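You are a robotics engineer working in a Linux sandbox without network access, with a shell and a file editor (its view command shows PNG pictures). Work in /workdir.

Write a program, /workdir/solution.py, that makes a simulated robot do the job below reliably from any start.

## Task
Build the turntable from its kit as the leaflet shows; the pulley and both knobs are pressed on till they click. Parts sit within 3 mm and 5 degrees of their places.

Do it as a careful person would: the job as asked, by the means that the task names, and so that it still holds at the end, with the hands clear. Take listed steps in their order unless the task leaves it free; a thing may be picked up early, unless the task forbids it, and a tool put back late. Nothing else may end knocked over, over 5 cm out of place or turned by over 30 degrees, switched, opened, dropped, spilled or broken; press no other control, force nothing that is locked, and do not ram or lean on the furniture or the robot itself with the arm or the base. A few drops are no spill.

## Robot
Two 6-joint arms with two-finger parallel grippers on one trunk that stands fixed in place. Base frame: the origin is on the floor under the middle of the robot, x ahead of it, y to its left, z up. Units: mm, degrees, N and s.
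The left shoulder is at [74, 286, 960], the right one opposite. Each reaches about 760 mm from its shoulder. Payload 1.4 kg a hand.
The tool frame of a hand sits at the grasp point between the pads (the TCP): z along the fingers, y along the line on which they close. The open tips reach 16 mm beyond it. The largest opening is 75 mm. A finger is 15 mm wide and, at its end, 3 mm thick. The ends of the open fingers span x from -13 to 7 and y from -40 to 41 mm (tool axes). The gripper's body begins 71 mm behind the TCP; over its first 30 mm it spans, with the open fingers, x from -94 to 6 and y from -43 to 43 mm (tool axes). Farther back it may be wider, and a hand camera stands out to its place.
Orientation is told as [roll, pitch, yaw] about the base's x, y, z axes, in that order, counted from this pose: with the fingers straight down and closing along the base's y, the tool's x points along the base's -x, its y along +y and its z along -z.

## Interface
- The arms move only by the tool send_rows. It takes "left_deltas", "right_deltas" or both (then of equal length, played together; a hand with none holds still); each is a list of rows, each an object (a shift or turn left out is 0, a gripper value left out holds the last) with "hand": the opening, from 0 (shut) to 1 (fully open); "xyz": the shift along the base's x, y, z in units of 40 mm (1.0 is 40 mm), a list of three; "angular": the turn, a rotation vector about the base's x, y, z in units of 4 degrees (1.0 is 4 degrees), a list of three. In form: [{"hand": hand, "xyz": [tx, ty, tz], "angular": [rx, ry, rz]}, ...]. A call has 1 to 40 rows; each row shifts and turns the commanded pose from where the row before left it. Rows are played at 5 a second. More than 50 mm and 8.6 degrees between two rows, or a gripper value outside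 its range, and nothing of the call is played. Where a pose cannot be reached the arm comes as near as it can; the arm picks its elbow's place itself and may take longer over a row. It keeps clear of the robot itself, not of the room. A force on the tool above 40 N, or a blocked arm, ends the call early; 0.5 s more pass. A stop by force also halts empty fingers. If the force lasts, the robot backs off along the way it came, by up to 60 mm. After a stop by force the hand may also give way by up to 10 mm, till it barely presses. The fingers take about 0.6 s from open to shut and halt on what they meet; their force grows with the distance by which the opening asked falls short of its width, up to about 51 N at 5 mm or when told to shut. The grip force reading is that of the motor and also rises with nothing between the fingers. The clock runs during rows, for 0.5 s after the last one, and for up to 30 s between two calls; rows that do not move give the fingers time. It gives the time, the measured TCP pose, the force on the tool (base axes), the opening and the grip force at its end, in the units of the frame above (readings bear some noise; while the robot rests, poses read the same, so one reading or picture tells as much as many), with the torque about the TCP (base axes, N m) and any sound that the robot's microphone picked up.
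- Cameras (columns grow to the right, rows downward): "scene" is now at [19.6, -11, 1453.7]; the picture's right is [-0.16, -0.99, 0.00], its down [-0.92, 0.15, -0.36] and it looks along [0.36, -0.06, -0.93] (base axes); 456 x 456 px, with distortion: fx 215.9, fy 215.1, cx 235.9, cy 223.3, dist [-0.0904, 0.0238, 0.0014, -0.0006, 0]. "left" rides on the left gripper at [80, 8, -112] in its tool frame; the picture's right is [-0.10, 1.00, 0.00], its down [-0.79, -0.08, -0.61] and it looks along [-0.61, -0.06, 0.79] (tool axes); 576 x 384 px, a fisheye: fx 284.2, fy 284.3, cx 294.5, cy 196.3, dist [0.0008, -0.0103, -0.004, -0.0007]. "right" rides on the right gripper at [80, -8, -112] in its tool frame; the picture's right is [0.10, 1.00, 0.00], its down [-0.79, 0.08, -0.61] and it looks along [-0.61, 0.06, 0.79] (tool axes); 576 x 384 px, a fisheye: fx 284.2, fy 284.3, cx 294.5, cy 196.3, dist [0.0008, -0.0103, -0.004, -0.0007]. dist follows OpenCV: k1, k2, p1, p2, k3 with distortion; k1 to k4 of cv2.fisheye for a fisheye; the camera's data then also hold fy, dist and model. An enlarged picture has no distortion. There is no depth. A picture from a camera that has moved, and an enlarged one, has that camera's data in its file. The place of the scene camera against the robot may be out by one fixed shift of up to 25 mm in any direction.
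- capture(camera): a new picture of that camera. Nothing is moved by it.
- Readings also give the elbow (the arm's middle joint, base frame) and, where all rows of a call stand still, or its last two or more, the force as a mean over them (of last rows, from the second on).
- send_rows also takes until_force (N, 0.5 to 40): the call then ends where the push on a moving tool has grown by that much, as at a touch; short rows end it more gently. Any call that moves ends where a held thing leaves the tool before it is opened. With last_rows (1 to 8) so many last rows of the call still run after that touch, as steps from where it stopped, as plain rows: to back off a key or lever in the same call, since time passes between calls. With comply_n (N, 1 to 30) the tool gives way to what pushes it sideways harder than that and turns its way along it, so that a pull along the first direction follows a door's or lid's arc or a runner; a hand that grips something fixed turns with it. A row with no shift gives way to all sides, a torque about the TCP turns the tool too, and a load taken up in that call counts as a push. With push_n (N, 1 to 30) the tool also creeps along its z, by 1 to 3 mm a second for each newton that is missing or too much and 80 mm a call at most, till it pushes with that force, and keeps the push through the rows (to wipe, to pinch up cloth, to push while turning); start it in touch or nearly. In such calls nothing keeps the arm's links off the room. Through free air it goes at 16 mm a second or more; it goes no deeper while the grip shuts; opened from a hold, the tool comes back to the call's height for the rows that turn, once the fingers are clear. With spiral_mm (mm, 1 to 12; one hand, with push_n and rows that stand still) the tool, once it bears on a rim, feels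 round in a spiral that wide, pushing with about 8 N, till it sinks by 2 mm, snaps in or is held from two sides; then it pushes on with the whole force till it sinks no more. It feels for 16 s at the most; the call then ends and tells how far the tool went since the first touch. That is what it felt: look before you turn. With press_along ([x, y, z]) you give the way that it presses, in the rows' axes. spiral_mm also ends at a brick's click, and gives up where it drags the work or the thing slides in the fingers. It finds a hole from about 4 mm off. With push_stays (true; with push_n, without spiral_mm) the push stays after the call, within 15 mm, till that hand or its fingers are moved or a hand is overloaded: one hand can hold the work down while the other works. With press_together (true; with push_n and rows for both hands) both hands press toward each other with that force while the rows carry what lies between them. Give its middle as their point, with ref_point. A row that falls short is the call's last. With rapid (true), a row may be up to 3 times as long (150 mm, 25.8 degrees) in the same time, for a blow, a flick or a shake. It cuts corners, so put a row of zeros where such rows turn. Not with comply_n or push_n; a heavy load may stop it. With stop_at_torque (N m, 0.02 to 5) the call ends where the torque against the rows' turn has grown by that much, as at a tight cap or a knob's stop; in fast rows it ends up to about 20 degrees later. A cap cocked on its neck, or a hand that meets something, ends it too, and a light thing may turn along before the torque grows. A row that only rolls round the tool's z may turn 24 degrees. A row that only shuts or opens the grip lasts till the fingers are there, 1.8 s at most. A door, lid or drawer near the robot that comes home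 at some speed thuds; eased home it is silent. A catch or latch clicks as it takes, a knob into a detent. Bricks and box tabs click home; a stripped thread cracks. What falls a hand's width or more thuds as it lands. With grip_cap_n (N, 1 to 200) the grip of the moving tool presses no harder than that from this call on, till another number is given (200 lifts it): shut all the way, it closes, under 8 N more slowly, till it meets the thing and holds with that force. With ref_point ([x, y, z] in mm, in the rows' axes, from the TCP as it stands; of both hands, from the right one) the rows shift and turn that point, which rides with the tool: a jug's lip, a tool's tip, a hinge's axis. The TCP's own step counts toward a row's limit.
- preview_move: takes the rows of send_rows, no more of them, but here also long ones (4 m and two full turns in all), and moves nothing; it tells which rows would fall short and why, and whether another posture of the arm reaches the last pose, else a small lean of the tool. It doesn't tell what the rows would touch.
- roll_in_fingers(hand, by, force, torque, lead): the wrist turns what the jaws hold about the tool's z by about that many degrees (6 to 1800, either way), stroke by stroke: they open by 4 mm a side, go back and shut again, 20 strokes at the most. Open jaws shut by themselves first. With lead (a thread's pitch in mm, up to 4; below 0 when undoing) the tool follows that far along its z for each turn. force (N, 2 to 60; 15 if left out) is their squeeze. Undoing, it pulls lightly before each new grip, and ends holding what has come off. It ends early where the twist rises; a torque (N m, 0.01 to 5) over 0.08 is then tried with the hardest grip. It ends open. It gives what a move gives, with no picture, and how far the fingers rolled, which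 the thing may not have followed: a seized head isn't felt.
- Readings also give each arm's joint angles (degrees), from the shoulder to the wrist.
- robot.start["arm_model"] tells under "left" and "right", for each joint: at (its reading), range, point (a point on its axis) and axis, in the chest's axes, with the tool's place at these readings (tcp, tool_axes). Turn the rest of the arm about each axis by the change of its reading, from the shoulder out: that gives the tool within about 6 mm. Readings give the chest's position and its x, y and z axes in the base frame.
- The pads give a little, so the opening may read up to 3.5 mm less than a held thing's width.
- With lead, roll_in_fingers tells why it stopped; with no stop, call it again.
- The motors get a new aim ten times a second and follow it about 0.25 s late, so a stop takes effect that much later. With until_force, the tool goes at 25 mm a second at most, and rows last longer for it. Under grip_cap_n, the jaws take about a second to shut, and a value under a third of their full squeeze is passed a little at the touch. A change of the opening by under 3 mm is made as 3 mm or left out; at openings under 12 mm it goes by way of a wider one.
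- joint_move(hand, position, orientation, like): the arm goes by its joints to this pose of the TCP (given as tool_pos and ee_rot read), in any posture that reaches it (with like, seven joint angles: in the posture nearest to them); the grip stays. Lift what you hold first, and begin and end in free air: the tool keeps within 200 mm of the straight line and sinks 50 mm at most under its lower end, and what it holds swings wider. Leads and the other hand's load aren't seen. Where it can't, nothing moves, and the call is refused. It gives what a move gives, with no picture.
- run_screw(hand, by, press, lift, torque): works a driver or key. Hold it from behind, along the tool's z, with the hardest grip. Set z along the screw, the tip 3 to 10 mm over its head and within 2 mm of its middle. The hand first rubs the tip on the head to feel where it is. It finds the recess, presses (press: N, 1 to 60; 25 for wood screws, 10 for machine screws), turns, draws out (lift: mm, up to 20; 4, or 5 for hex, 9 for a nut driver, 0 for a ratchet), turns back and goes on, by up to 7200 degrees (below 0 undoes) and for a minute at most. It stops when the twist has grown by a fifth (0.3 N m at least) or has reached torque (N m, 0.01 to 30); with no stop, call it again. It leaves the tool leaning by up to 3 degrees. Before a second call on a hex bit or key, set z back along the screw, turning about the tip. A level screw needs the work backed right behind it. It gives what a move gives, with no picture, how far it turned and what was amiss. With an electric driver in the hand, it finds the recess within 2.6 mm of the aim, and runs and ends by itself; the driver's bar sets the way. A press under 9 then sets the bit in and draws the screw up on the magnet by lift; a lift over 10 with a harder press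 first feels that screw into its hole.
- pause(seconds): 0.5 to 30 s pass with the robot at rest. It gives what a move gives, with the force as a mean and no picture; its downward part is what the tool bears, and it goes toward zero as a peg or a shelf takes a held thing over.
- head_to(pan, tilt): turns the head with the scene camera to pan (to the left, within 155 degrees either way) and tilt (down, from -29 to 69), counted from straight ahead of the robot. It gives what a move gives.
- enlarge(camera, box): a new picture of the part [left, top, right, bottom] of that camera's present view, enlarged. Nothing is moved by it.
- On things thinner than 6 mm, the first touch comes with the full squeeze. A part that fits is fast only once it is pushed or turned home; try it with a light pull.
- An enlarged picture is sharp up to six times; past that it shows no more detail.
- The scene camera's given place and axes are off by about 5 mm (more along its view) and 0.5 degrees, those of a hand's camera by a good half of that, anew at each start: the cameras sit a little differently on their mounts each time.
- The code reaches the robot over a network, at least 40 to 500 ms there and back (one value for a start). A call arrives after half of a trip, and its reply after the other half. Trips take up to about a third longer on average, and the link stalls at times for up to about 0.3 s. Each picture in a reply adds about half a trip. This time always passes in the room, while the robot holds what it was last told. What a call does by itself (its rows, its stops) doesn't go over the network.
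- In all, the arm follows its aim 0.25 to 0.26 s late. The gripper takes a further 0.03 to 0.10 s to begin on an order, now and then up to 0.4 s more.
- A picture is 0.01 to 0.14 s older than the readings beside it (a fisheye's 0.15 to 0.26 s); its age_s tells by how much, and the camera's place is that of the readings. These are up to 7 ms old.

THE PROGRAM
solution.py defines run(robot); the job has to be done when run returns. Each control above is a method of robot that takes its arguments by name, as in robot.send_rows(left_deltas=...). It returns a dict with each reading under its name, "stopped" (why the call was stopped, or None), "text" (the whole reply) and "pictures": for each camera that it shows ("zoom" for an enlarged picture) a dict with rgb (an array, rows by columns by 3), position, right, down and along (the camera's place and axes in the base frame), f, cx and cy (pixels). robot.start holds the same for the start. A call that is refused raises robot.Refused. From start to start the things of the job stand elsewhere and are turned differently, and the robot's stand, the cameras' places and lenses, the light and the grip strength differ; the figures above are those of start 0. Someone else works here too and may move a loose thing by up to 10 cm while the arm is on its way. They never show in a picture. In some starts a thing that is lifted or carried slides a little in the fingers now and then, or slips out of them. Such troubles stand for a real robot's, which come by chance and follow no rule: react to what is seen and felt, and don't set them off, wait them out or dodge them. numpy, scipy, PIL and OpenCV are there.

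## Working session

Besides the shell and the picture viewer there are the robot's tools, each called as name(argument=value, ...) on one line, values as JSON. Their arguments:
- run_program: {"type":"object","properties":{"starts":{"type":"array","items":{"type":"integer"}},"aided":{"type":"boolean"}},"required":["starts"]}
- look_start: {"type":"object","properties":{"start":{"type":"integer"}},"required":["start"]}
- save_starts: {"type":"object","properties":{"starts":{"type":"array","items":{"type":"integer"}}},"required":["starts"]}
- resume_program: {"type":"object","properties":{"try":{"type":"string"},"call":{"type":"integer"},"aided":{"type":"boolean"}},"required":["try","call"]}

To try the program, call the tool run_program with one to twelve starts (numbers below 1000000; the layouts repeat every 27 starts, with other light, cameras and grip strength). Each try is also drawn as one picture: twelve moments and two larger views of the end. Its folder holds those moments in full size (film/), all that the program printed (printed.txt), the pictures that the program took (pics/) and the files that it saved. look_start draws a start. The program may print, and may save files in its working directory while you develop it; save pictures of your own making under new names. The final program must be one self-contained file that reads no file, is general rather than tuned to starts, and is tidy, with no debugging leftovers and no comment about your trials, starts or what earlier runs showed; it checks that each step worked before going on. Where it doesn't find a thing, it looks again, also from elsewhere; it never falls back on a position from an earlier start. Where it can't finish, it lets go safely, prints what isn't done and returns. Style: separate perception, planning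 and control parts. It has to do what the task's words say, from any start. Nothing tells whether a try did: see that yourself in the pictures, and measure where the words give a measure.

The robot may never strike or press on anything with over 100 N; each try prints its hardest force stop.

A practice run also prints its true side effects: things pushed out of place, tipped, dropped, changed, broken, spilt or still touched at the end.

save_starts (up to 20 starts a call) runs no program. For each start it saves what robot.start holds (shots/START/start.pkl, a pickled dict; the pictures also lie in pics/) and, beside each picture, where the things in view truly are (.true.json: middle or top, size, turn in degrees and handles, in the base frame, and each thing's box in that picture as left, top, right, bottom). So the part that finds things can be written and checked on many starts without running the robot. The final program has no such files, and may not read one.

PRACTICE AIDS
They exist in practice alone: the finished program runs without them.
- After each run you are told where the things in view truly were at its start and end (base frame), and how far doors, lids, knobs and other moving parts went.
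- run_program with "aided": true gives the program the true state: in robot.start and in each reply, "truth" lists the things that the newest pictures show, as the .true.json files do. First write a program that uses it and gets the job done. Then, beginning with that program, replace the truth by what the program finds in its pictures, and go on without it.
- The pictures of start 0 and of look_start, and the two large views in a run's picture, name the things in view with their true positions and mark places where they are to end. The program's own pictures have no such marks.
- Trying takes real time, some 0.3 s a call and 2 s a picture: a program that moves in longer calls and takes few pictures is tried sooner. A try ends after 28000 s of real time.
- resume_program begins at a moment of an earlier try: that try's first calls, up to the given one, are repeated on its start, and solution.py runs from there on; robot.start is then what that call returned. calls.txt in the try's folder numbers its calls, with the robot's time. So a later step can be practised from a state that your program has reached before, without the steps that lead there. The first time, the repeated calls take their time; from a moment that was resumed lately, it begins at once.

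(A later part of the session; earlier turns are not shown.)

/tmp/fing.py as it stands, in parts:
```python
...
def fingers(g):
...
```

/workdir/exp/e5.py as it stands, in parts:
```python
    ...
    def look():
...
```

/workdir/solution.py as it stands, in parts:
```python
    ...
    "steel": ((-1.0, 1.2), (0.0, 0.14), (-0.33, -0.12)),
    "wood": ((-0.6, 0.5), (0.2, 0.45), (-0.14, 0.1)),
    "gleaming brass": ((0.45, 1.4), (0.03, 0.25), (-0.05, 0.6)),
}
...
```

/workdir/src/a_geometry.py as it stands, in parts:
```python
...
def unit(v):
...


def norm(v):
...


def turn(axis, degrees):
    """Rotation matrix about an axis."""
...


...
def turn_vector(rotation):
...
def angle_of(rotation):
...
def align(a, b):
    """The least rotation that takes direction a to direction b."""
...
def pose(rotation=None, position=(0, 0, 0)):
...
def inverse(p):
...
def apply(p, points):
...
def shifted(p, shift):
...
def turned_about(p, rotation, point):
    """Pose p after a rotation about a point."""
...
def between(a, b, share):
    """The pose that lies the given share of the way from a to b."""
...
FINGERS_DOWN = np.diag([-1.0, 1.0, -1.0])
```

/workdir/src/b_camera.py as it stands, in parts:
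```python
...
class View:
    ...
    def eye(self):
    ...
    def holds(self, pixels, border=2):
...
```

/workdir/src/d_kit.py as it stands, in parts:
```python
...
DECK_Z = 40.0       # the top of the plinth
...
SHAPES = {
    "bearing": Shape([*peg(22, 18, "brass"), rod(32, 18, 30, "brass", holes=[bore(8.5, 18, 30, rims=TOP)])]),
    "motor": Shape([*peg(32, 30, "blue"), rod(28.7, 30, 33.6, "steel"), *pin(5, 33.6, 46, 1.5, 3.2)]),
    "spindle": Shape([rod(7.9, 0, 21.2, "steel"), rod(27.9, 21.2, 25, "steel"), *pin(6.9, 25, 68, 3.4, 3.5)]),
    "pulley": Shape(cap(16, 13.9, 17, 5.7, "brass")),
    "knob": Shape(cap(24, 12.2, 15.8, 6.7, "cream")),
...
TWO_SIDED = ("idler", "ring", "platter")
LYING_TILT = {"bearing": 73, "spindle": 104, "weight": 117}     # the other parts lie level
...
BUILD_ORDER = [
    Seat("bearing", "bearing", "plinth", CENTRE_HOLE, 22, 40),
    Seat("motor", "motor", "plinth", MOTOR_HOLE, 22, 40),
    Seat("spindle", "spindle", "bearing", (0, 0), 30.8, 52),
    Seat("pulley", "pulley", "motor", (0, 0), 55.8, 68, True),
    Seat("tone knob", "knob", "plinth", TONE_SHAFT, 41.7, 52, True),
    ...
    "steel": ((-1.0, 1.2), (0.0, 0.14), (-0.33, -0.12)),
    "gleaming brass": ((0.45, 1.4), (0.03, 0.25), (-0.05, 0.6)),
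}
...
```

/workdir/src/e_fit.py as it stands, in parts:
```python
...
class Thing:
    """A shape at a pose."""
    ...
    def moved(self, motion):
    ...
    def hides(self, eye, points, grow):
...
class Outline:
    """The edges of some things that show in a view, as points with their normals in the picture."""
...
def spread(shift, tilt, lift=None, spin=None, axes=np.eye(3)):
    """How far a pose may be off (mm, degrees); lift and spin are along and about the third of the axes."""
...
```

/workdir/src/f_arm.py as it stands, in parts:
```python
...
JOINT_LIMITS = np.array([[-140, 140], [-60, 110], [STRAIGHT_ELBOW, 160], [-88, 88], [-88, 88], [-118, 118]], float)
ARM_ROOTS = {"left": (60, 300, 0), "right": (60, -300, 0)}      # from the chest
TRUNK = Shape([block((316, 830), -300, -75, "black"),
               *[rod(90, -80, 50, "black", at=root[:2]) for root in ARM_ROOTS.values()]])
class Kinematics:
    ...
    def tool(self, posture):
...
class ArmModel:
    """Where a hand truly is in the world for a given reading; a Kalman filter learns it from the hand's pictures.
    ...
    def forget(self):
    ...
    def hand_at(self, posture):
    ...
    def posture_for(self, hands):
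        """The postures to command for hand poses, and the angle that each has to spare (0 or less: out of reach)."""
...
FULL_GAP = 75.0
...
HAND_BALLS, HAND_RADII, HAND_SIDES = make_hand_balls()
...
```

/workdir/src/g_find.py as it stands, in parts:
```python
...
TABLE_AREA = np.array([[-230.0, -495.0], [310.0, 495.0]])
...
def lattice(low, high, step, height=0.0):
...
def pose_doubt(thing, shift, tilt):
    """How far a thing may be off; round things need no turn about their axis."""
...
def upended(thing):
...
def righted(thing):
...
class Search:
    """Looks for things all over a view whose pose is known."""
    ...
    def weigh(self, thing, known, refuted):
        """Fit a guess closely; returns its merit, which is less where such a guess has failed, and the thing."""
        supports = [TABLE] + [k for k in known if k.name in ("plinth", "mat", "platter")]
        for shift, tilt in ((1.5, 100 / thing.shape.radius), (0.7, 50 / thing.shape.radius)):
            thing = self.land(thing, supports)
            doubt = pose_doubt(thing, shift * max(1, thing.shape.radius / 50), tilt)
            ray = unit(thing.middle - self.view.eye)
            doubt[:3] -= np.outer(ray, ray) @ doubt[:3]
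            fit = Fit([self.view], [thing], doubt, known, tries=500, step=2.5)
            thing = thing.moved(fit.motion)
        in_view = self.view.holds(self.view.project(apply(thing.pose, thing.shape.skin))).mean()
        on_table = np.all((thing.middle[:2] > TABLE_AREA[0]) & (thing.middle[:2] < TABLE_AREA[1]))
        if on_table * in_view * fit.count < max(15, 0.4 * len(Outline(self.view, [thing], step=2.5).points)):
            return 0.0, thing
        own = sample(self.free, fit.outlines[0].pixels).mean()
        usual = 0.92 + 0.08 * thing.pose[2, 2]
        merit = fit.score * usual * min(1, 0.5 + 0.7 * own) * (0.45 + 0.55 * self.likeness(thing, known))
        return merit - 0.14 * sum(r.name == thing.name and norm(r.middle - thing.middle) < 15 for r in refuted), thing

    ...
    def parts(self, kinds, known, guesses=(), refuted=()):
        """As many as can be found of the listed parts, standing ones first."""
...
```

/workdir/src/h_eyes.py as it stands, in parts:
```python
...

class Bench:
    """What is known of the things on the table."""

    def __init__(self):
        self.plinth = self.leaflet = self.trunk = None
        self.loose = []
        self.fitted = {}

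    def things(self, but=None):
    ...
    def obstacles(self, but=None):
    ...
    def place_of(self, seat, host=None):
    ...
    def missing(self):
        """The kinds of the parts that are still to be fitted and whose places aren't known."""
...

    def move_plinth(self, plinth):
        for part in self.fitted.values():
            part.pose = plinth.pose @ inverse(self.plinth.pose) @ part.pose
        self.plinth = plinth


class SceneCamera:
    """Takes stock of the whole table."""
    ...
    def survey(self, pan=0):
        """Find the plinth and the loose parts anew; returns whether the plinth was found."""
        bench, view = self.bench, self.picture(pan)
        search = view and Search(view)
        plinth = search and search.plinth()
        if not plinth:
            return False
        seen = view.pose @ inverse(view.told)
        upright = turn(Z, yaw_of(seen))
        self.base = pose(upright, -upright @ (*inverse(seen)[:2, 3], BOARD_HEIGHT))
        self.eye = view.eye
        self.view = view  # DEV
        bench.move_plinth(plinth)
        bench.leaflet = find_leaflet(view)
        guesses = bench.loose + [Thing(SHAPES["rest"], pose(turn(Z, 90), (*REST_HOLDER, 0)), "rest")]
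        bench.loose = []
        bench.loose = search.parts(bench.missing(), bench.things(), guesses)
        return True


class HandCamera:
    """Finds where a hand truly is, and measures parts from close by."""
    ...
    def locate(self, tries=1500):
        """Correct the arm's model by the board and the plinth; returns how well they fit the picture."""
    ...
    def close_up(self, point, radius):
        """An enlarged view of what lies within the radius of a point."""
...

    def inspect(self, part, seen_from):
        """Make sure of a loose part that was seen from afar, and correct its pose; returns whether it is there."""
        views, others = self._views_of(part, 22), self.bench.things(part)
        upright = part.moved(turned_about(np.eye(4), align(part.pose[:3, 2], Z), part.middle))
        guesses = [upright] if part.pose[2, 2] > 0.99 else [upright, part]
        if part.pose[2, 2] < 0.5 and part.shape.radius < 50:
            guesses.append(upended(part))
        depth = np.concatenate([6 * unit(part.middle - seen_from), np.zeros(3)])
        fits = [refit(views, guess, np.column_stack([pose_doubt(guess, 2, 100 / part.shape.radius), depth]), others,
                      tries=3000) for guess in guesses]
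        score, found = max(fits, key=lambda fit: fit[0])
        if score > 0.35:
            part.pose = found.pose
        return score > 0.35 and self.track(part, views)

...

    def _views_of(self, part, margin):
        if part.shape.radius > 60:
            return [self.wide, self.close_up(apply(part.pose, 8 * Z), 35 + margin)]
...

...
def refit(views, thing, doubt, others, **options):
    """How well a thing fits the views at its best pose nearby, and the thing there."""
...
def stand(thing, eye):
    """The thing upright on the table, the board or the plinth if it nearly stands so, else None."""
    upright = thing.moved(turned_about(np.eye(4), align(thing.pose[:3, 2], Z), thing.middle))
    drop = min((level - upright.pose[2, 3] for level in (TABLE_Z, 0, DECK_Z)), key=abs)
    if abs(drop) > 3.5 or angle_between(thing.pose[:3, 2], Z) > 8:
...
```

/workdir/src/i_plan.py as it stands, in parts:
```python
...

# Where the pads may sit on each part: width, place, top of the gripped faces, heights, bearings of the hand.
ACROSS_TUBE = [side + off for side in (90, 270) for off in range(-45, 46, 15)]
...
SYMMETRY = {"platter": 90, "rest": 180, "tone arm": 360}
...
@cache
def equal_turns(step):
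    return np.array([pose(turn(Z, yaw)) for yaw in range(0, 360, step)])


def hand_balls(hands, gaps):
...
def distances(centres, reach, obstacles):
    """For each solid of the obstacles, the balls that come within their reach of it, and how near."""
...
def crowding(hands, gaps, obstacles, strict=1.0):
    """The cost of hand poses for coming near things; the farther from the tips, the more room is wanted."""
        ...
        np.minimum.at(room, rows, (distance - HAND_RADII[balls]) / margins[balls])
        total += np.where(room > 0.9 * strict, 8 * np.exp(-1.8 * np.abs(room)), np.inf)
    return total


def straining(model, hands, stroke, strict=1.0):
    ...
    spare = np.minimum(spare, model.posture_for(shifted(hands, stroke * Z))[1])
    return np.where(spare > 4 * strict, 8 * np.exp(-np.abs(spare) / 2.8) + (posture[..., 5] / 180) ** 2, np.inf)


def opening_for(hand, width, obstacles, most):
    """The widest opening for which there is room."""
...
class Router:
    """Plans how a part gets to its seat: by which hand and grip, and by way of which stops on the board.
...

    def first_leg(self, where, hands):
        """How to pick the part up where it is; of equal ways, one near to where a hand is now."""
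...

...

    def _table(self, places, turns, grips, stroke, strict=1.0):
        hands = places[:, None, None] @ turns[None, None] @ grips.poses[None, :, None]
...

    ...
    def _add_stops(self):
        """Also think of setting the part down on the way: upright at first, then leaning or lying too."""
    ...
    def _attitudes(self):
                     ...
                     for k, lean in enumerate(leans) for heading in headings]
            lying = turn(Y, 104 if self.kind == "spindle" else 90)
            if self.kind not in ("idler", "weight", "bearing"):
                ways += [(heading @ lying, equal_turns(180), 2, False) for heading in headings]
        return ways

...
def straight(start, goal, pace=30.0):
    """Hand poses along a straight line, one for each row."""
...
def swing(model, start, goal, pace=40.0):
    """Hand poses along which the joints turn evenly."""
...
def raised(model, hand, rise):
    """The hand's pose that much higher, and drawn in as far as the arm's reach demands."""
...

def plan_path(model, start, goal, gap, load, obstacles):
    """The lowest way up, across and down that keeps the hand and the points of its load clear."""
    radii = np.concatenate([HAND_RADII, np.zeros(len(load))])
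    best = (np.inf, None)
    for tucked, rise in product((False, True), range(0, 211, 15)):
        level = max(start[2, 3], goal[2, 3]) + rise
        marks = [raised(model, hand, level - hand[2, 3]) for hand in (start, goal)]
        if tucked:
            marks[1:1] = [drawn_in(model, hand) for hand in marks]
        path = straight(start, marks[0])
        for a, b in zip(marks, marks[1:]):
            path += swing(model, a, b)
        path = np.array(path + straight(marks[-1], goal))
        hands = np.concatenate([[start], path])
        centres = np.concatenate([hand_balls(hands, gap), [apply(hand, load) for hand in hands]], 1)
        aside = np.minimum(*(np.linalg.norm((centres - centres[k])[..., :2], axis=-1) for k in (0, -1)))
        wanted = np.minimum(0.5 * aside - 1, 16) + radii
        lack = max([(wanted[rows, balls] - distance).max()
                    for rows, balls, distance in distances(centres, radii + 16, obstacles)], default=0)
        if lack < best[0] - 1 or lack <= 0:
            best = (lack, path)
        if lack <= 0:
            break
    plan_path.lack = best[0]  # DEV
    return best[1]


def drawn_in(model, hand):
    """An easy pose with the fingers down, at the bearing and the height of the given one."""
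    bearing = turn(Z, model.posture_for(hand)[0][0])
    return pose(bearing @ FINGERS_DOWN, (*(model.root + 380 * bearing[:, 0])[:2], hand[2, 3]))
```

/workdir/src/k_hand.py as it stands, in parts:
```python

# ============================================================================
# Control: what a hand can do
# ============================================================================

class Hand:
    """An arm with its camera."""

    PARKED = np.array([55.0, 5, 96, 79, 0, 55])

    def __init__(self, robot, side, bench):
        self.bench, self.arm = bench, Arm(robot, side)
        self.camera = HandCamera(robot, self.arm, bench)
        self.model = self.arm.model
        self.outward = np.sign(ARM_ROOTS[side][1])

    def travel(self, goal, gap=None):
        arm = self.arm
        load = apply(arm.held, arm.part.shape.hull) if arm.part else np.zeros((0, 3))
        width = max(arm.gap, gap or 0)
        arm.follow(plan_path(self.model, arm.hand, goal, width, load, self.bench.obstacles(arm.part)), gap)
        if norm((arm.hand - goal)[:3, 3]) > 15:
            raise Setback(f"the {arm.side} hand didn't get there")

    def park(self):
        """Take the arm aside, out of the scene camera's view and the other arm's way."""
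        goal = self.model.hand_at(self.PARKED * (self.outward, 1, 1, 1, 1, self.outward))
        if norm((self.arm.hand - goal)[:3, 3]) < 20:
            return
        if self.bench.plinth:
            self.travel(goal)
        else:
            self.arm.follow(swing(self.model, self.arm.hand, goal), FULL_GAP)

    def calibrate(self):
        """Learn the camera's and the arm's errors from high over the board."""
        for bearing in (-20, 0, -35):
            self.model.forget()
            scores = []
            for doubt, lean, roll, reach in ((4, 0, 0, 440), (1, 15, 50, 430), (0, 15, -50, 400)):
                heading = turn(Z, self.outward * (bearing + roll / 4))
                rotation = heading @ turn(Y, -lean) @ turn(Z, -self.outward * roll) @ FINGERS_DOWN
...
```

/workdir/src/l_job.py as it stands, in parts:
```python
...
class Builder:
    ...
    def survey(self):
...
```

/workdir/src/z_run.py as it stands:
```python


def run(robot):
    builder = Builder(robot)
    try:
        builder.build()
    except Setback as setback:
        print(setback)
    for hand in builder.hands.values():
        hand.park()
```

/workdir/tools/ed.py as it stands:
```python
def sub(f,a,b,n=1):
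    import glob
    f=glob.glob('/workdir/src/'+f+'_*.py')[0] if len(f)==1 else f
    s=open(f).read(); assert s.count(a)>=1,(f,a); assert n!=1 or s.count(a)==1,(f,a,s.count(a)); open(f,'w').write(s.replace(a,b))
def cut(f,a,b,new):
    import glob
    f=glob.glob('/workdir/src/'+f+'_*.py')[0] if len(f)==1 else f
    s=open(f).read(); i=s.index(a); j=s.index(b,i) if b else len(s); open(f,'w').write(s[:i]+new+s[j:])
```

```bash
cd /workdir && python3 - <<'E'
exec(open('tools/ed.py').read())
sub('d','''    "gleaming brass"''','''    "wood": ((-0.6, 0.5), (0.2, 0.45), (-0.14, 0.1)),
    "gleaming brass"''')
sub('g','''        return merit - 0.14 * sum(r.name == thing.name and norm(r.middle - thing.middle) < 15 for r in refuted), thing''',
'''        failures = [norm(wrong.middle - thing.middle) < 15 for wrong in refuted if wrong.name == thing.name]
        return merit - 0.03 * len(failures) - 0.1 * sum(failures), thing''')

# ---------------- eyes
sub('h','''        self.loose = []
        self.fitted = {}
''','''        self.loose, self.refuted = [], []
        self.fitted = {}
''')
sub('h','''    def move_plinth(self, plinth):''','''    def refute(self, part):
        self.loose.remove(part)
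        self.refuted.append(part)

    def move_plinth(self, plinth):''')
sub('h','plinth = search and search.plinth()','plinth = search and search.plinth(bench.plinth, bench.fitted.values())')
sub('h','bench.things(), guesses)','bench.things(), guesses, bench.refuted)')
cut('h','    def inspect(self, part, seen_from):','    def _views_of','''    def search(self, spot, radius):
        """Look for the missing parts round a spot."""
        bench, area = self.bench, spot[:2] + np.array([[-radius], [radius]])
        search = Search(self.close_up(spot, radius + 15), area)
        bench.loose += search.parts(bench.missing(), bench.things(), (), bench.refuted)

    def inspect(self, part):
        """Make sure of a loose part whose pose is roughly known, and correct it; returns whether it is there."""
        views, others = self._views_of(part, 22), self.bench.things(part)
        guesses = [righted(part)] if part.pose[2, 2] > 0.99 else [righted(part), part]
        if part.pose[2, 2] < 0.5 and part.shape.radius < 50:
            guesses.append(upended(part))
        depth = np.concatenate([6 * unit(part.middle - part.seen_from), np.zeros(3)])
        fits = [refit(views, guess, np.column_stack([pose_doubt(guess, 2, 100 / part.shape.radius), depth]), others,
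                      tries=3000) for guess in guesses]
        score, found = max(fits, key=lambda fit: fit[0])
        if score > 0.35:
            part.pose = found.pose
        return score > 0.35 and self.track(part, views)

    def track(self, part, views=None):
        """Follow up a loose part whose pose is nearly known; returns whether it is there."""
        views, others = views or self._views_of(part, 12), self.bench.things(part)
        score, found = refit(views, part, pose_doubt(part, 1, 30 / part.shape.radius), others)
        standing = stand(found, self.wide.eye)
        if standing:
            doubt = spread(0.6, 0, 0, 0.5 * (part.name in SYMMETRY))
            flat_score, standing = refit(views, standing, doubt, others)
            if flat_score > score - 0.08:
                score, found = flat_score, standing
        if score > MADE_OUT:
            part.pose = found.pose
        return score > MADE_OUT

    def measure_held(self):
        """Find how the held part sits in the fingers; returns whether it was made out."""
        arm, part = self.arm, self.arm.part
        views, pivot = self._views_of(part, 8), apply(arm.hand, PINCH)
        doubt = np.kron(np.eye(2), arm.hand[:3, :3]) * (0.6, 0.4, 0.6, 0.6, 1.2, 0.6)
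        score, found = refit(views, part, doubt, self.bench.things(part), pivot=pivot, tries=500)
        for swivel in (0, 15, -15, 30, -30):
            guess = part.moved(turned_about(np.eye(4), turn(arm.hand[:3, 1], swivel), pivot))
            slid = refit(views, guess, doubt * (5, 1, 5, 1, 5, 1), self.bench.things(part), pivot=pivot, tries=4000)
            if slid[0] > score + 0.04:
                score, found = slid
            if score > 0.55:
                break
        if score > MADE_OUT:
            part.pose, arm.held = found.pose, inverse(arm.hand) @ found.pose
        return score > MADE_OUT

    def find_seat(self, seat):
        """The pose that a part has in its seat, by the pin or hole as it now stands; None if that isn't there."""
        host = self.bench.host(seat)
        point = self.bench.place_of(seat)[:3, 3] + (seat.entry - seat.home - 4) * Z
        score, found = refit([self.close_up(point, 28)], host, spread(0.7, 0, 0), self.bench.things(host), pivot=point)
        if score > MADE_OUT:
            return self.bench.place_of(seat, found)
        plinth = self.bench.plinth
        support = Outline(self.wide, [plinth], self.bench.things(plinth), 4).support()
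        return self.bench.place_of(seat) if support.sum() >= 0.25 * len(support) else None

    def measure_fitted(self, part):
        """Find how a part sits that has been let go in its seat; returns whether it was made out."""
        doubt = spread(1.2, 30 / part.shape.radius, 2.5, 0.7 * (part.name in SYMMETRY))
        score, found = refit(self._views_of(part, 8), part, doubt, self.bench.things(part), tries=4000)
        if score > 0.5:
            part.pose = found.pose
        return score > 0.5

''')
sub('h','''class Bench:''','''MADE_OUT = 0.4      # the least share of a part's edges that a close-up has to bear out


class Bench:''')
sub('h','''    upright = thing.moved(turned_about(np.eye(4), align(thing.pose[:3, 2], Z), thing.middle))
    drop''','''    upright = righted(thing)
    drop''')

# ---------------- plan
cut('i','# Where the pads may sit','@cache\ndef equal_turns','''# Where the pads may sit on each part: width, place, span of the gripped faces, heights, bearings of the hand.
ACROSS_TUBE = [side + off for side in (90, 270) for off in range(-45, 46, 15)]
HOLDS = {
    "bearing": [(32, (0, 0), (18, 30), (24, 27, 28.5, 30), [0])],
    "motor": [(32, (0, 0), (0, 30), (16, 24, 27, 28.5, 30), [0])],
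    "spindle": [(7, (0, 0), (25, 64), (36, 44, 52, 58), [0])],
    "pulley": [(16, (0, 0), (0, 17), (9, 11, 13), [0])],
    "knob": [(24, (0, 0), (0, 16), (9, 11, 13), [0])],
    "idler": [(32, (0, 0), (0, 11), (6, 9, 10, 11.5), [0])],
    "platter": [(12, (x, 0), (0, 14), (10, 12), [0, 180]) for x in (28, 38, 50)],
    "mat": [(38, (0, 0), (3, 15), (12.5, 14, 15), [0])],
    "rest": [(14, (0, 0), (18, 56), (38, 50), [0]), (22, (0, 0), (18, 68), (38, 50, 60), [90])],
    "pillar": [(28, (0, 0), (18, 52), (25, 33, 41, 49), [0])],
    "tone arm": [(24, (0, 0), (0, 18), (10, 12.5, 17), ACROSS_TUBE), (9, (0, -42), (0, 18), (9.5, 11.5), [90, 270])],
    "weight": [(30, (0, 0), (8, 26), (18, 20, 22), [0]), (48, (0, 0), (0, 8), (5,), [0])],
    "ring": [(26, (0, 0), (0, 14), (8, 10, 12), [0])],
}
PINCH = np.array([0.0, 0.0, 9.5])       # the middle of the pads, in the hand's frame
LEAST_OPENING = 10.0                    # beyond a part's width
RIGHTS_ITSELF = {"knob": 30, "ring": 30, "idler": 30, "weight": 30, "pulley": 20, "motor": 18, "bearing": 10}
STOP_COST = 6.0
LIFT = 25.0
HOVER = 12.0

Grips = namedtuple("Grips", "poses widths costs")
Leg = namedtuple("Leg", "cost side part grip width")


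@cache
def grips_for(kind):
    """Poses of the hand in a part's frame. Thin parts that lie are taken with the very tips."""
    pitches = list(range(-70, 76, 5))
    if SHAPES[kind].radius < 60 and kind not in TWO_SIDED:
        pitches += [sign * pitch for sign in (1, -1) for pitch in range(80, 180, 10)]
    grips = []
    for width, place, (low, high), heights, bearings in HOLDS[kind]:
        for height, bearing, pitch in product(heights, bearings, pitches):
            rotation = turn(Z, bearing) @ turn(Y, -pitch) @ FINGERS_DOWN
            for inset in (0, 3) if kind in ("pulley", "spindle") and 30 <= abs(pitch) <= 150 else (0,):
                point = np.array([*place, height if abs(pitch) <= 90 else low + high - height], float)
                point -= inset * np.sign(pitch) * turn(Z, bearing)[:, 0]
                cost = 0.3 * max(0, height + 6 - high) + 0.02 * height + 0.04 * norm(place) + 0.3 * inset
                grips.append((pose(rotation, point - rotation @ PINCH), width, cost))
    return Grips(*(np.array(column, float) for column in zip(*grips)))


''')
sub('i','''        total += np.where(room > 0.9 * strict, 8 * np.exp(-1.8 * np.abs(room)), np.inf)''',
'''        cost = 8 * np.exp(-1.8 * np.abs(room)) + 60 * np.maximum(0.9 * strict - room, 0)
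        total += np.where(room > 0.3 * strict, cost, np.inf)''')
sub('i','''    return np.where(spare > 4 * strict, 8 * np.exp(-np.abs(spare) / 2.8) + (posture[..., 5] / 180) ** 2, np.inf)''',
'''    cost = 8 * np.exp(-np.abs(spare) / 2.8) + 8 * np.maximum(4 * strict - spare, 0) + (posture[..., 5] / 180) ** 2
    return np.where(spare > 1.5 * strict, cost, np.inf)''')
cut('i','    def first_leg(self','    def _table(','''    def first_leg(self, part, hands):
        """How to pick the part up where it is; of equal ways, one near to where a hand is now."""
        places = np.array([part.pose] + [upended(part).pose] * (self.kind in TWO_SIDED))
        table = self._table(places, self.turns, self.grips, LIFT)
        grips = self.turns[None] @ self.grips.poses[:, None]
        for k, side in enumerate(self.models):
            change = np.abs(places[:, None, None] @ grips - hands[side])[..., :3, :3].max((-1, -2))
            table[:, k] += 0.6 * np.minimum(1, 3 * change)
        while self._worth_more_stops((table + self.onward[..., None]).min()) and np.isfinite(table.min()):
            self._add_stops()
        totals = table + self.onward[..., None]
        place, side, grip, step = np.unravel_index(totals.argmin(), totals.shape)
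        return Leg(totals.min(), list(self.models)[side], places[place], grips[grip, step], self.grips.widths[grip])

    def next_place(self, side, held, width, to_seat=True):
        """Where to take a part that is held so: its pose there, or None, and whether that is its seat."""
        grip = Grips(inverse(held)[None], np.array([width]), np.zeros(1))
        while True:
            best = (np.inf, None, False)
            for places, turns, onward in [(self.goals, self.turns, self.goal_costs - 4)] * to_seat + self.stops:
                if self.kind not in SYMMETRY:
                    turns = turns @ pose(turn(Z, 90 - np.degrees(np.arctan2(held[1, 1], held[1, 0]))))
                seat = places is self.goals
                table = self._table(places, turns, grip, self.stroke if seat else LIFT, 0.4)
                totals = table[:, list(self.models).index(side), 0] + onward[:, None]
                if totals.min(initial=np.inf) < best[0]:
                    place, step = np.unravel_index(totals.argmin(), totals.shape)
                    best = (totals.min(), places[place] @ turns[step], seat)
            if not self._worth_more_stops(best[0]):
                return best[1:]
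            self._add_stops()

    def _worth_more_stops(self, cost):
        return cost > 10 + 12 * self.breadth and self.breadth < 2

''')
sub('i','''            lying = turn(Y, 104 if self.kind == "spindle" else 90)
            if self.kind not in ("idler", "weight", "bearing"):
''','''            if self.kind != "idler":
                lying = turn(Y, LYING_TILT.get(self.kind, 90))
''')
cut('i','def plan_path(','def drawn_in','''def plan_path(model, start, goal, gap, load, obstacles):
    """The lowest way up, across and down that keeps the hand and the points of its load clear."""
    radii = np.concatenate([HAND_RADII, np.zeros(len(load))])
    far = norm((goal - start)[:2, 3]) > 50
    lowest = max(start[2, 3], goal[2, 3], ABOVE_PARTS if far and not len(load) else 0)
    best = (np.inf, None)
    for tucked, rise in product((False, True), range(0, 211, 15)):
        marks = [raised(model, hand, lowest + rise - hand[2, 3]) for hand in (start, goal)]
        if tucked:
            marks[1:1] = [drawn_in(model, hand) for hand in marks]
        path = straight(start, marks[0])
        for a, b in zip(marks, marks[1:]):
            path += swing(model, a, b)
        hands = np.array([start] + path + straight(marks[-1], goal))
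        centres = np.concatenate([hand_balls(hands, gap), [apply(hand, load) for hand in hands]], 1)
        centres = np.concatenate([centres[:1], (centres[1:] + centres[:-1]) / 2, centres[1:]])
        aside = np.minimum(*(np.linalg.norm((centres - centres[k])[..., :2], axis=-1) for k in (0, -1)))
        wanted, lacks = np.minimum(0.5 * aside - 1, 16) + radii, np.zeros(len(centres))
        for rows, balls, distance in distances(centres, radii + 16, obstacles):
            np.maximum.at(lacks, rows, (wanted[rows, balls] - distance) * (aside[rows, balls] > 1))
        lack = (lacks ** 3).sum()
        if lack < 0.7 * best[0]:
            best = (lack, hands[1:])
            plan_path.lack = lacks.max()  # DEV
        if lack < 1:
            break
    return best[1]


''')
sub('i','HOVER = 12.0\n','HOVER = 12.0\nABOVE_PARTS = 105.0                     # the height at which an empty hand passes over any loose part\n')
open('src/i_plan.py','a').write('''

def spots_to_search(bench, eye, radius):
    """The middles of patches that cover the table, first those that are hidden from the eye or in doubt."""
    spots = lattice(*TABLE_AREA, 12, 6).reshape(-1, 3)
    spots[bench.plinth.distance(spots + 20 * Z) < 0, 2] += DECK_Z
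    things = [thing for thing in bench.things()[1:] if thing is not bench.leaflet]
    clear = np.min([thing.distance(spots + 3 * Z) for thing in things], 0) > 7
    spots = spots[clear & ~bench.leaflet.hides(eye, spots, 0)]
    weights = 0.02 + np.any([thing.hides(eye, spots, 3) for thing in things], 0)
    for thing in bench.refuted:
        weights += np.linalg.norm(spots - thing.middle, axis=1) < 25
    near = np.linalg.norm((spots[:, None] - spots[::3])[..., :2], axis=-1) < radius
    while (weights @ near).max() > 0.6:
        patch = near[:, (weights @ near).argmax()]
        yield (spots[patch & (weights > 0)].min(0) + spots[patch & (weights > 0)].max(0)) / 2
        weights[patch] = 0


def lookout(model, mount, spot, obstacles):
    """The cost and the pose of a hand high up whose camera looks steeply down on a spot, past the fingers."""
    low, high = JOINT_LIMITS.T * (0.6, 0.9, 1, 0.9, 0.4, 0.9) + np.outer((18, -10), np.arange(6) == 2)
    hands = model.hand_at(np.random.default_rng(0).uniform(low, high, (150000, 6)))
    hands = hands[(np.abs(hands[:, 2, 3] - 190) < 50) & (hands[:, 2, 2] < -0.6)]
    cameras = hands @ mount
    sights = spot - cameras[:, :3, 3]
    aimed = (unit(sights) * (cameras[:, :3, :3] @ turn(X, 20)[:, 2])).sum(1)
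    costs = 400 * (1 - aimed) + 12 * unit(sights)[:, 2] + np.abs(np.linalg.norm(sights, axis=1) - 330) / 40
    best = np.argsort(costs)[:300]
    costs = costs[best] + 5 * crowding(hands[best], np.full(len(best), FULL_GAP), obstacles, 3)
    return costs.min(), hands[best[costs.argmin()]]
''')

# ---------------- control
open('src/j_control.py','w').write('''

# ============================================================================
# Control: the link to the robot, and one arm
# ============================================================================

STILL = {"xyz": [0.0, 0.0, 0.0]}


class Setback(Exception):
    """A step didn't work out; it may be tried again after a new look."""


class Slip(Setback):
    """The held part has left the fingers."""


class Link:
    """The robot's controls. It listens for clicks, and makes a setback of a refusal."""

    def __init__(self, robot):
        self.robot, self.start, self.clicked = robot, robot.start, False

    def __getattr__(self, control):
        def call(**arguments):
            try:
                reply = getattr(self.robot, control)(**arguments)
            except self.robot.Refused as refusal:
                raise Setback(f"{control} was refused: {refusal}") from None
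            self.clicked |= any(sound in str(reply.get("heard")) for sound in ("snap", "click"))
            return reply
        return call


class Arm:
    """Moves one hand to poses in the world, and keeps track of what it holds."""

    def __init__(self, robot, side):
        self.robot, self.side = robot, side
        self.model = ArmModel(np.add(robot.start["chest position"], ARM_ROOTS[side]))
        self.part = self.held = self.width = None
        self._note(robot.start)
        self.aim = self.read        # the reading at which the arm would come to rest in free air

    @property
    def posture(self):
        return self.model.kinematics.posture(self.read)

    @property
    def hand(self):
        return self.model.hand_at(self.posture)

    def follow(self, path, gap=None, touching=False):
        """Go through hand poses; the fingers narrow before that, or widen after it."""
        rows, last = [], self.aim
        for aim in self.model.kinematics.tool(self.model.posture_for(np.array(path))[0]):
            shift, spin = (aim - last)[:3, 3], np.degrees(turn_vector(aim[:3, :3] @ last[:3, :3].T))
            count = int(max(norm(shift) / 48, norm(spin) / 8.4)) + 1
            rows += [{"xyz": (shift / 40 / count).tolist(), "angular": (spin / 4 / count).tolist()}] * count
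            last = aim
        if gap is not None and abs(gap - self.gap) > 3:
            rows.insert(0 if gap < self.gap else len(rows), {"hand": float(gap / FULL_GAP)})
        self._play(rows + [STILL], last)
        if not touching:
            self.aim = between(self.aim, self.read, 0.4 if norm((self.aim - self.read)[:3, 3]) < 5 else 1)

    def go(self, goal, pace=30.0, **options):
        start = self.model.hand_at(self.model.kinematics.posture(self.aim))
        self.follow(straight(start, goal, pace), **options)

    def rise_to(self, height):
        """Go straight up at first, and then as the arm's reach allows."""
        start = self.hand
        clear = shifted(start, 20 * Z)
        if self.model.posture_for(clear)[1] <= 0:
            clear = raised(self.model, start, 20)
        top = raised(self.model, clear, max(height - clear[2, 3], 5))
        self.follow(straight(start, clear, 10) + straight(clear, top, 20))

    def ease_off(self):
        self.go(self.hand, 6, touching=True)

    def feel_in(self, width, force):
        """Press down and feel round in a spiral till the held part sinks in."""
        self._play([STILL] * 2, None, push_n=force, spiral_mm=width, press_along=[0, 0, -1])

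    def grip(self, part, grip, width):
        self._play([{"hand": 0.0}, STILL, STILL], self.aim)
        if not width - 4.5 < self.gap < width + 2.5:
            self.let_go(max(self.gap, width) + LEAST_OPENING)
            raise Setback(f"the fingers didn't close on the {part.name}")
        held = inverse(self.hand) @ part.pose
        self.part, self.held, self.width = part, shifted(held, -apply(held @ grip, PINCH)[1] * Y), width

    def let_go(self, gap):
        self.part = None
        self._play([{"hand": float(min(gap / FULL_GAP, 1))}, STILL, STILL], self.aim)

    def _play(self, rows, aim, **options):
        for first in range(0, len(rows), 40):
            some, force = rows[first:first + 40], self.force
            self._note(self.robot.send_rows(**{f"{self.side}_deltas": some}, **options))
            distance = sum(40 * norm(row.get("xyz", 0)) + 12 * norm(row.get("angular", 0)) for row in some)
            self.model.travel(distance, norm(self.force - force))
            if self.stopped:
                self._note({**self.robot.pause(seconds=1), "stopped": self.stopped})
                break
        self.aim = self.read if self.stopped or aim is None else aim
        if self.part and self.gap < 2.5:
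            name, self.part = self.part.name, None
            raise Slip(f"the {name} slipped out of the fingers")

    def _note(self, reply):
        turned = Rotation.from_euler("xyz", reply[f"{self.side}_ee_rot"], degrees=True).as_matrix()
        self.read = pose(turned @ FINGERS_DOWN, reply[f"{self.side}_tool_pos"])
        self.gap = float(reply[f"{self.side}_finger_gap"])
        self.force = np.array(reply[f"{self.side}_wrist_force"], float)
        self.stopped = reply.get("stopped")
''')

open('src/k_hand.py','w').write('''

# ============================================================================
# Control: what a hand can do
# ============================================================================

class Hand:
    """An arm with its camera."""

    PARKED = np.array([55.0, 5, 96, 79, 0, 55])

    def __init__(self, robot, side, bench):
        self.robot, self.bench, self.arm = robot, bench, Arm(robot, side)
        self.camera = HandCamera(robot, self.arm, bench)
        self.model = self.arm.model
        self.outward = np.sign(ARM_ROOTS[side][1])
        self.calibrated = False
        self.taken_from = None

    def travel(self, goal, gap=None):
        arm = self.arm
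        load = apply(arm.held, arm.part.shape.hull) if arm.part else np.zeros((0, 3))
        width = min(arm.gap, gap or FULL_GAP)
        arm.follow(plan_path(self.model, arm.hand, goal, width, load, self.bench.obstacles(arm.part)), gap)
        if norm((arm.hand - goal)[:3, 3]) > 15:
            raise Setback(f"the {arm.side} hand didn't get where it was to go")

    def park(self):
        """Take the arm aside, out of the scene camera's view and the other arm's way."""
        goal = self.model.hand_at(self.PARKED * (self.outward, 1, 1, 1, 1, self.outward))
        if norm((self.arm.hand - goal)[:3, 3]) < 20:
            return
        if self.bench.trunk:
            self.travel(goal)
        else:
            self.arm.follow(swing(self.model, self.arm.hand, goal))

    def withdraw(self):
        """Get the hand clear of whatever it is at."""
        arm = self.arm
        if not arm.part and arm.gap < 10:
            arm.let_go(arm.width + 6)
        bottom = apply(arm.hand @ arm.held, arm.part.shape.skin)[:, 2].min() if arm.part else arm.hand[2, 3] - 17
        if bottom < ABOVE_PARTS:
            arm.rise_to(arm.hand[2, 3] + min(ABOVE_PARTS - bottom, 55))

    def calibrate(self):
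        """Learn the camera's and the arm's errors from high over the board."""
        for bearing in (-20, 0, -35):
            self.model.forget()
            scores = []
            for doubt, lean, roll, reach in ((4, 14, 0, 430), (1, 22, 50, 440), (0, 18, -50, 400)):
                heading = turn(Z, self.outward * (bearing + roll / 4))
                rotation = heading @ turn(Y, -lean) @ turn(Z, -self.outward * roll) @ FINGERS_DOWN
                self.travel(pose(rotation, (*(self.model.root + reach * heading[:, 0])[:2], 170)), FULL_GAP)
                if doubt:
                    self.camera.calibrate(doubt)
                scores.append(self.camera.locate(12000))
            self.calibrated = min(scores) > 0.33
            if self.calibrated:
                return
        raise Setback(f"the {self.arm.side} camera can't make out the board")

    def approach(self, part, leg):
        """Go over a part and look at it closely; returns whether it is there."""
        goal = part.pose @ leg.grip
        self.travel(raised(self.model, goal, max(35, part.top + 30 - goal[2, 3])), self._opening(part, leg))
        self.camera.locate()
        return self.camera.inspect(part)

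    def pick(self, part, leg):
        arm = self.arm
        self.travel(shifted(part.pose @ leg.grip, HOVER * Z), self._opening(part, leg))
        for step in range(6):
            self.camera.locate()
            if not self.camera.track(part):
                raise Setback(f"the {part.name} is no longer where it was")
            if step == 5 or norm((part.pose @ leg.grip - arm.hand)[:3, 3]) < 1.1 + 0.15 * step:
                break
            arm.go(part.pose @ leg.grip, 6)
        arm.grip(part, leg.grip, leg.width)
        self.taken_from = part.pose
        arm.go(shifted(arm.hand, LIFT * Z), 8)
        self._check_load()

    def carry(self, where):
        self.travel(where @ inverse(self.arm.held))
        self._look_at_load()

    def set_down(self, where):
        """Lower the held part onto the board and let go of it; returns whether it is then seen there."""
        arm, part = self.arm, self.arm.part
        arm.go(shifted(where, 3 * Z) @ inverse(arm.held), 5)
        self._look_at_load()
        for excess in (1.5, 3.5):
            if self._lower(where, where[2, 3] - excess) < where[2, 3] + 0.8:
                break
        self.release(part)
        self.camera.locate()
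        part.seen_from = self.camera.wide.eye
        return self.camera.inspect(part)

    def release(self, part):
        arm = self.arm
        arm.ease_off()
        arm.let_go(opening_for(arm.hand, arm.width, self.bench.obstacles(part), 16))
        arm.rise_to(part.top + 26)

    def insert(self, seat, where):
        """Bring the held part into its seat, turned as given."""
        arm, part = self.arm, self.arm.part
        spin = inverse(self.bench.place_of(seat)) @ where
        self.robot.clicked = False
        for _ in range(4):
            home = self.camera.find_seat(seat)
            if home is None:
                raise Setback("the plinth is no longer where it was")
            home = home @ spin
            self._line_up(shifted(home, (seat.entry - seat.home + 2.5) * Z))
            if self._engage(seat, home) and self._slide_home(seat, home) and (not seat.clicks or self._press()):
                return
            arm.go(shifted(arm.hand, (seat.entry + 10 - part.pose[2, 3]) * Z), 5)
            self._check_load()
        raise Setback(f"the {seat.label} doesn't go home")

    def check_fit(self, part, where):
        """Whether a part that was let go sits as given; None if it can't be made out."""
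        for _ in range(2):
            part.pose = where
            self.camera.locate()
            if self.camera.measure_fitted(part):
                miss = (part.pose - where)[:3, 3]
                return max(norm(miss[:2]), miss[2]) < 2.8 and angle_of(part.pose @ inverse(where)) < 4.5
            self.arm.rise_to(self.arm.hand[2, 3] + 35)
        return None

    def _opening(self, part, leg):
        return opening_for(part.pose @ leg.grip, leg.width, self.bench.obstacles(part), 28)

    def _look_at_load(self):
        self.camera.locate()
        return self.camera.measure_held()

    def _check_load(self):
        if not (self._look_at_load() or self._look_at_load()):
            raise Setback(f"the {self.arm.part.name} can't be made out in the fingers")

    def _line_up(self, where):
        arm, part = self.arm, self.arm.part
        for step in range(5):
            arm.go(where @ inverse(arm.held), 5)
            self._check_load()
            if norm((part.pose - where)[:2, 3]) < 0.8 + 0.15 * step and angle_of(part.pose @ inverse(where)) < 1:
                return

    def _lower(self, where, height):
        """Aim the held part at a pose, but with its foot at the height; returns the height that it gets to."""
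        arm = self.arm
        arm.go(shifted(where, (height - where[2, 3]) * Z) @ inverse(arm.held), 3, touching=True)
        self._look_at_load()
        return arm.part.pose[2, 3]

    def _engage(self, seat, home):
        """Get the part onto its pin or into its hole."""
        if any(self._lower(home, seat.entry - depth) < seat.entry - 2.6 for depth in (5.5, 7.5)):
            return True
        self.arm.feel_in(3, 8)
        self._look_at_load()
        return self.arm.part.pose[2, 3] < seat.entry - 2.6

    def _slide_home(self, seat, home):
        """Lower the part till it stops; returns whether that is at the depth of its seat."""
        stalls = 0
        while stalls < 4 and not self.robot.clicked:
            before = self.arm.part.pose[2, 3]
            aim = max(before - 16, seat.home - 3 - 2.5 * stalls)
            rest = self._lower(home, aim) - seat.home
            if aim < seat.home - 1.5 and rest < (3 if seat.clicks else 1.2) + 0.6 * stalls:
                return True
            stalls += rest < 3 or self.arm.part.pose[2, 3] > before - 2
            if stalls == 2 and rest > 3:
                self.arm.feel_in(2, 15)
                self._look_at_load()
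        return self.robot.clicked

    def _press(self):
        """Push harder and harder till the part clicks."""
        arm, start = self.arm, self.arm.hand
        for excess in range(6, 40, 3):
            if self.robot.clicked or arm.stopped or arm.force[2] > 34:
                break
            arm.go(shifted(start, -excess * Z), 4, touching=True)
        return self.robot.clicked
''')

open('src/l_job.py','w').write('''

# ============================================================================
# The job
# ============================================================================

class Builder:
    """Builds the turntable step by step, as the leaflet shows."""

    TRIES = 14          # for each part, counting stops on the way
    SEARCH_RADIUS = 85

    def __init__(self, robot):
        self.robot, self.bench = Link(robot), Bench()
        self.scene = SceneCamera(self.robot, self.bench)
        self.hands = {side: Hand(self.robot, side, self.bench) for side in ARM_ROOTS}
        self.router = None
        self.spots = iter(())

    def build(self):
        """Fit the parts in their order, as far as that works, and get the hands clear."""
        for seat in BUILD_ORDER:
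            if not self.fit(seat):
                break
            print(f"{seat.label}: fitted")
        for _ in range(3):
            try:
                self.clear_hands()
                break
            except Setback as setback:
                print(setback)
        left = [seat.label for seat in BUILD_ORDER if seat.label not in self.bench.fitted]
        print("Not done: " + ", ".join(left) if left else "The turntable is built.")

    def fit(self, seat):
        in_doubt = not self.bench.plinth
        self.bench.refuted, self.spots = [], iter(())
        for _ in range(self.TRIES):
            try:
                if in_doubt or not self.loose(seat):
                    self.take_stock()
                    in_doubt = False
                if not self.loose(seat):
                    self.search(seat)
                if self.deliver(seat, self.take(seat)):
                    return True
            except Setback as setback:
                print(f"{seat.label}: {setback}")
                in_doubt = True
        return False

    def loose(self, seat):
        return [part for part in self.bench.loose if part.name == seat.kind]

    def use(self, side):
        """That hand, with the other one out of its way."""
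        for other in set(self.hands) - {side}:
            self.hands[other].park()
        return self.hands[side]

    def clear_hands(self):
        """Put down what is held, and take both arms aside."""
        for side, hand in self.hands.items():
            if self.bench.trunk:
                hand.withdraw()
            if hand.arm.part:
                where = self.router.next_place(side, hand.arm.held, hand.arm.width, to_seat=False)[0]
                where = hand.taken_from if where is None else where
                hand.carry(shifted(where, HOVER * Z))
                hand.set_down(where)
            hand.park()

    def take_stock(self):
        """Look over the whole table; the first time, also tie the arms to what is seen."""
        self.clear_hands()
        if not any(self.scene.survey(pan) for pan in (0, 12, -12)):
            raise Setback("the plinth can't be found")
        if not self.bench.trunk:
            self.bench.trunk = Thing(TRUNK, self.scene.base @ pose(None, self.robot.start["chest position"]), "trunk")
            for hand in self.hands.values():
                hand.model.base = self.scene.base
        for side, hand in self.hands.items():
            if not hand.calibrated:
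                self.use(side).calibrate()
                self.bench.trunk.pose[:2, 3] += (hand.model.root - apply(self.bench.trunk.pose, ARM_ROOTS[side]))[:2] / 2

    def search(self, seat):
        """Go over the table with the hands' cameras till a part for the seat turns up."""
        for _ in range(2):
            for spot in self.spots:
                ways = {side: lookout(hand.model, hand.camera.mount, spot, self.bench.obstacles())
                        for side, hand in self.hands.items()}
                side = min(ways, key=lambda name: ways[name][0])
                if np.isfinite(ways[side][0]):
                    hand = self.use(side)
                    hand.travel(ways[side][1])
                    hand.camera.locate(4000)
                    hand.camera.search(spot, self.SEARCH_RADIUS)
                if self.loose(seat):
                    return
            self.spots = spots_to_search(self.bench, self.scene.eye, self.SEARCH_RADIUS)
        self.bench.refuted = []
        raise Setback(f"the {seat.kind} can't be found")

    def take(self, seat):
        """Pick up the part that is easiest to bring to the seat; returns the hand that holds it."""
        models = {side: hand.model for side, hand in self.hands.items()}
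        routers = {part: Router(seat.kind, self.bench.place_of(seat), seat.entry - seat.home + HOVER, models,
                                self.bench.obstacles(part)) for part in self.loose(seat)}

        def plan(choice):
            return routers[choice].first_leg(choice, {side: each.arm.hand for side, each in self.hands.items()})

        part, hand = min(routers, key=lambda choice: plan(choice).cost), None
        self.router, leg = routers[part], plan(part)
        for _ in range(4):
            part.pose = leg.part
            if np.isinf(leg.cost):
                self.bench.refute(part)
                raise Setback(f"the {part.name} can't be gripped where it seems to be")
            if hand is self.hands[leg.side] and angle_of(part.pose @ leg.grip @ inverse(hand.arm.hand)) < 25:
                hand.pick(part, leg)
                return hand
            hand = self.use(leg.side)
            if not hand.approach(part, leg):
                self.bench.refute(part)
                raise Setback(f"the {part.name} isn't where it was seen")
            leg = plan(part)
        raise Setback(f"the {part.name} looks different from each side")

    def deliver(self, seat, hand):
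        """Take the held part to its seat or to a stop on the way; returns whether it is fitted."""
        arm, part = hand.arm, hand.arm.part
        for _ in range(3):
            held = arm.held
            where, at_seat = self.router.next_place(arm.side, held, arm.width)
            where = hand.taken_from if where is None else where
            hand.carry(shifted(where, (HOVER + at_seat * (seat.entry - seat.home)) * Z))
            if norm((arm.held - held)[:3, 3]) < 1.5 and angle_of(arm.held @ inverse(held)) < 3:
                break
        if not at_seat:
            if not hand.set_down(where):
                raise Setback(f"the {part.name} isn't where it was set down")
            return False
        try:
            hand.insert(seat, where)
        except Slip as slip:
            print(f"{seat.label}: {slip}")
        brought_home = arm.part is part
        hand.release(part)
        sits = hand.check_fit(part, where)
        if sits is None and not brought_home:
            raise Setback(f"the {part.name} isn't in its seat")
        if not (self.robot.clicked if seat.clicks else sits is not False):
            print(f"{seat.label}: doesn't sit right")
            return False
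        part.pose = where
        self.bench.loose.remove(part)
        self.bench.fitted[seat.label] = part
        return True
''')
open('src/z_run.py','w').write('''

def run(robot):
    Builder(robot).build()
''')
E
grep -n "def test\|pause" runs/009_start0/calls.txt | head -2; python3 - <<'E'
import pickle
L=pickle.load(open('/workdir/runs/009_start0/log.pkl','rb'))
print([list(e[2]) for e in L if e[0]=='pause'][0])
E
```

```text
4:4 8.3 s pause
112:112 147.5 s pause
['stopped', 'text', 'clock', 'left_tool_pos', 'left_ee_rot', 'left_wrist_force', 'left_mean force', 'left_wrist_torque', 'left_finger_gap', 'left_gripper_force', 'left_joint angles', 'left_elbow', 'right_tool_pos', 'right_ee_rot', 'right_wrist_force', 'right_mean force', 'right_wrist_torque', 'right_finger_gap', 'right_gripper_force', 'right_joint angles', 'right_elbow', 'chest position', 'chest axes', 'head pan, tilt', 'truth', 'pictures']
```

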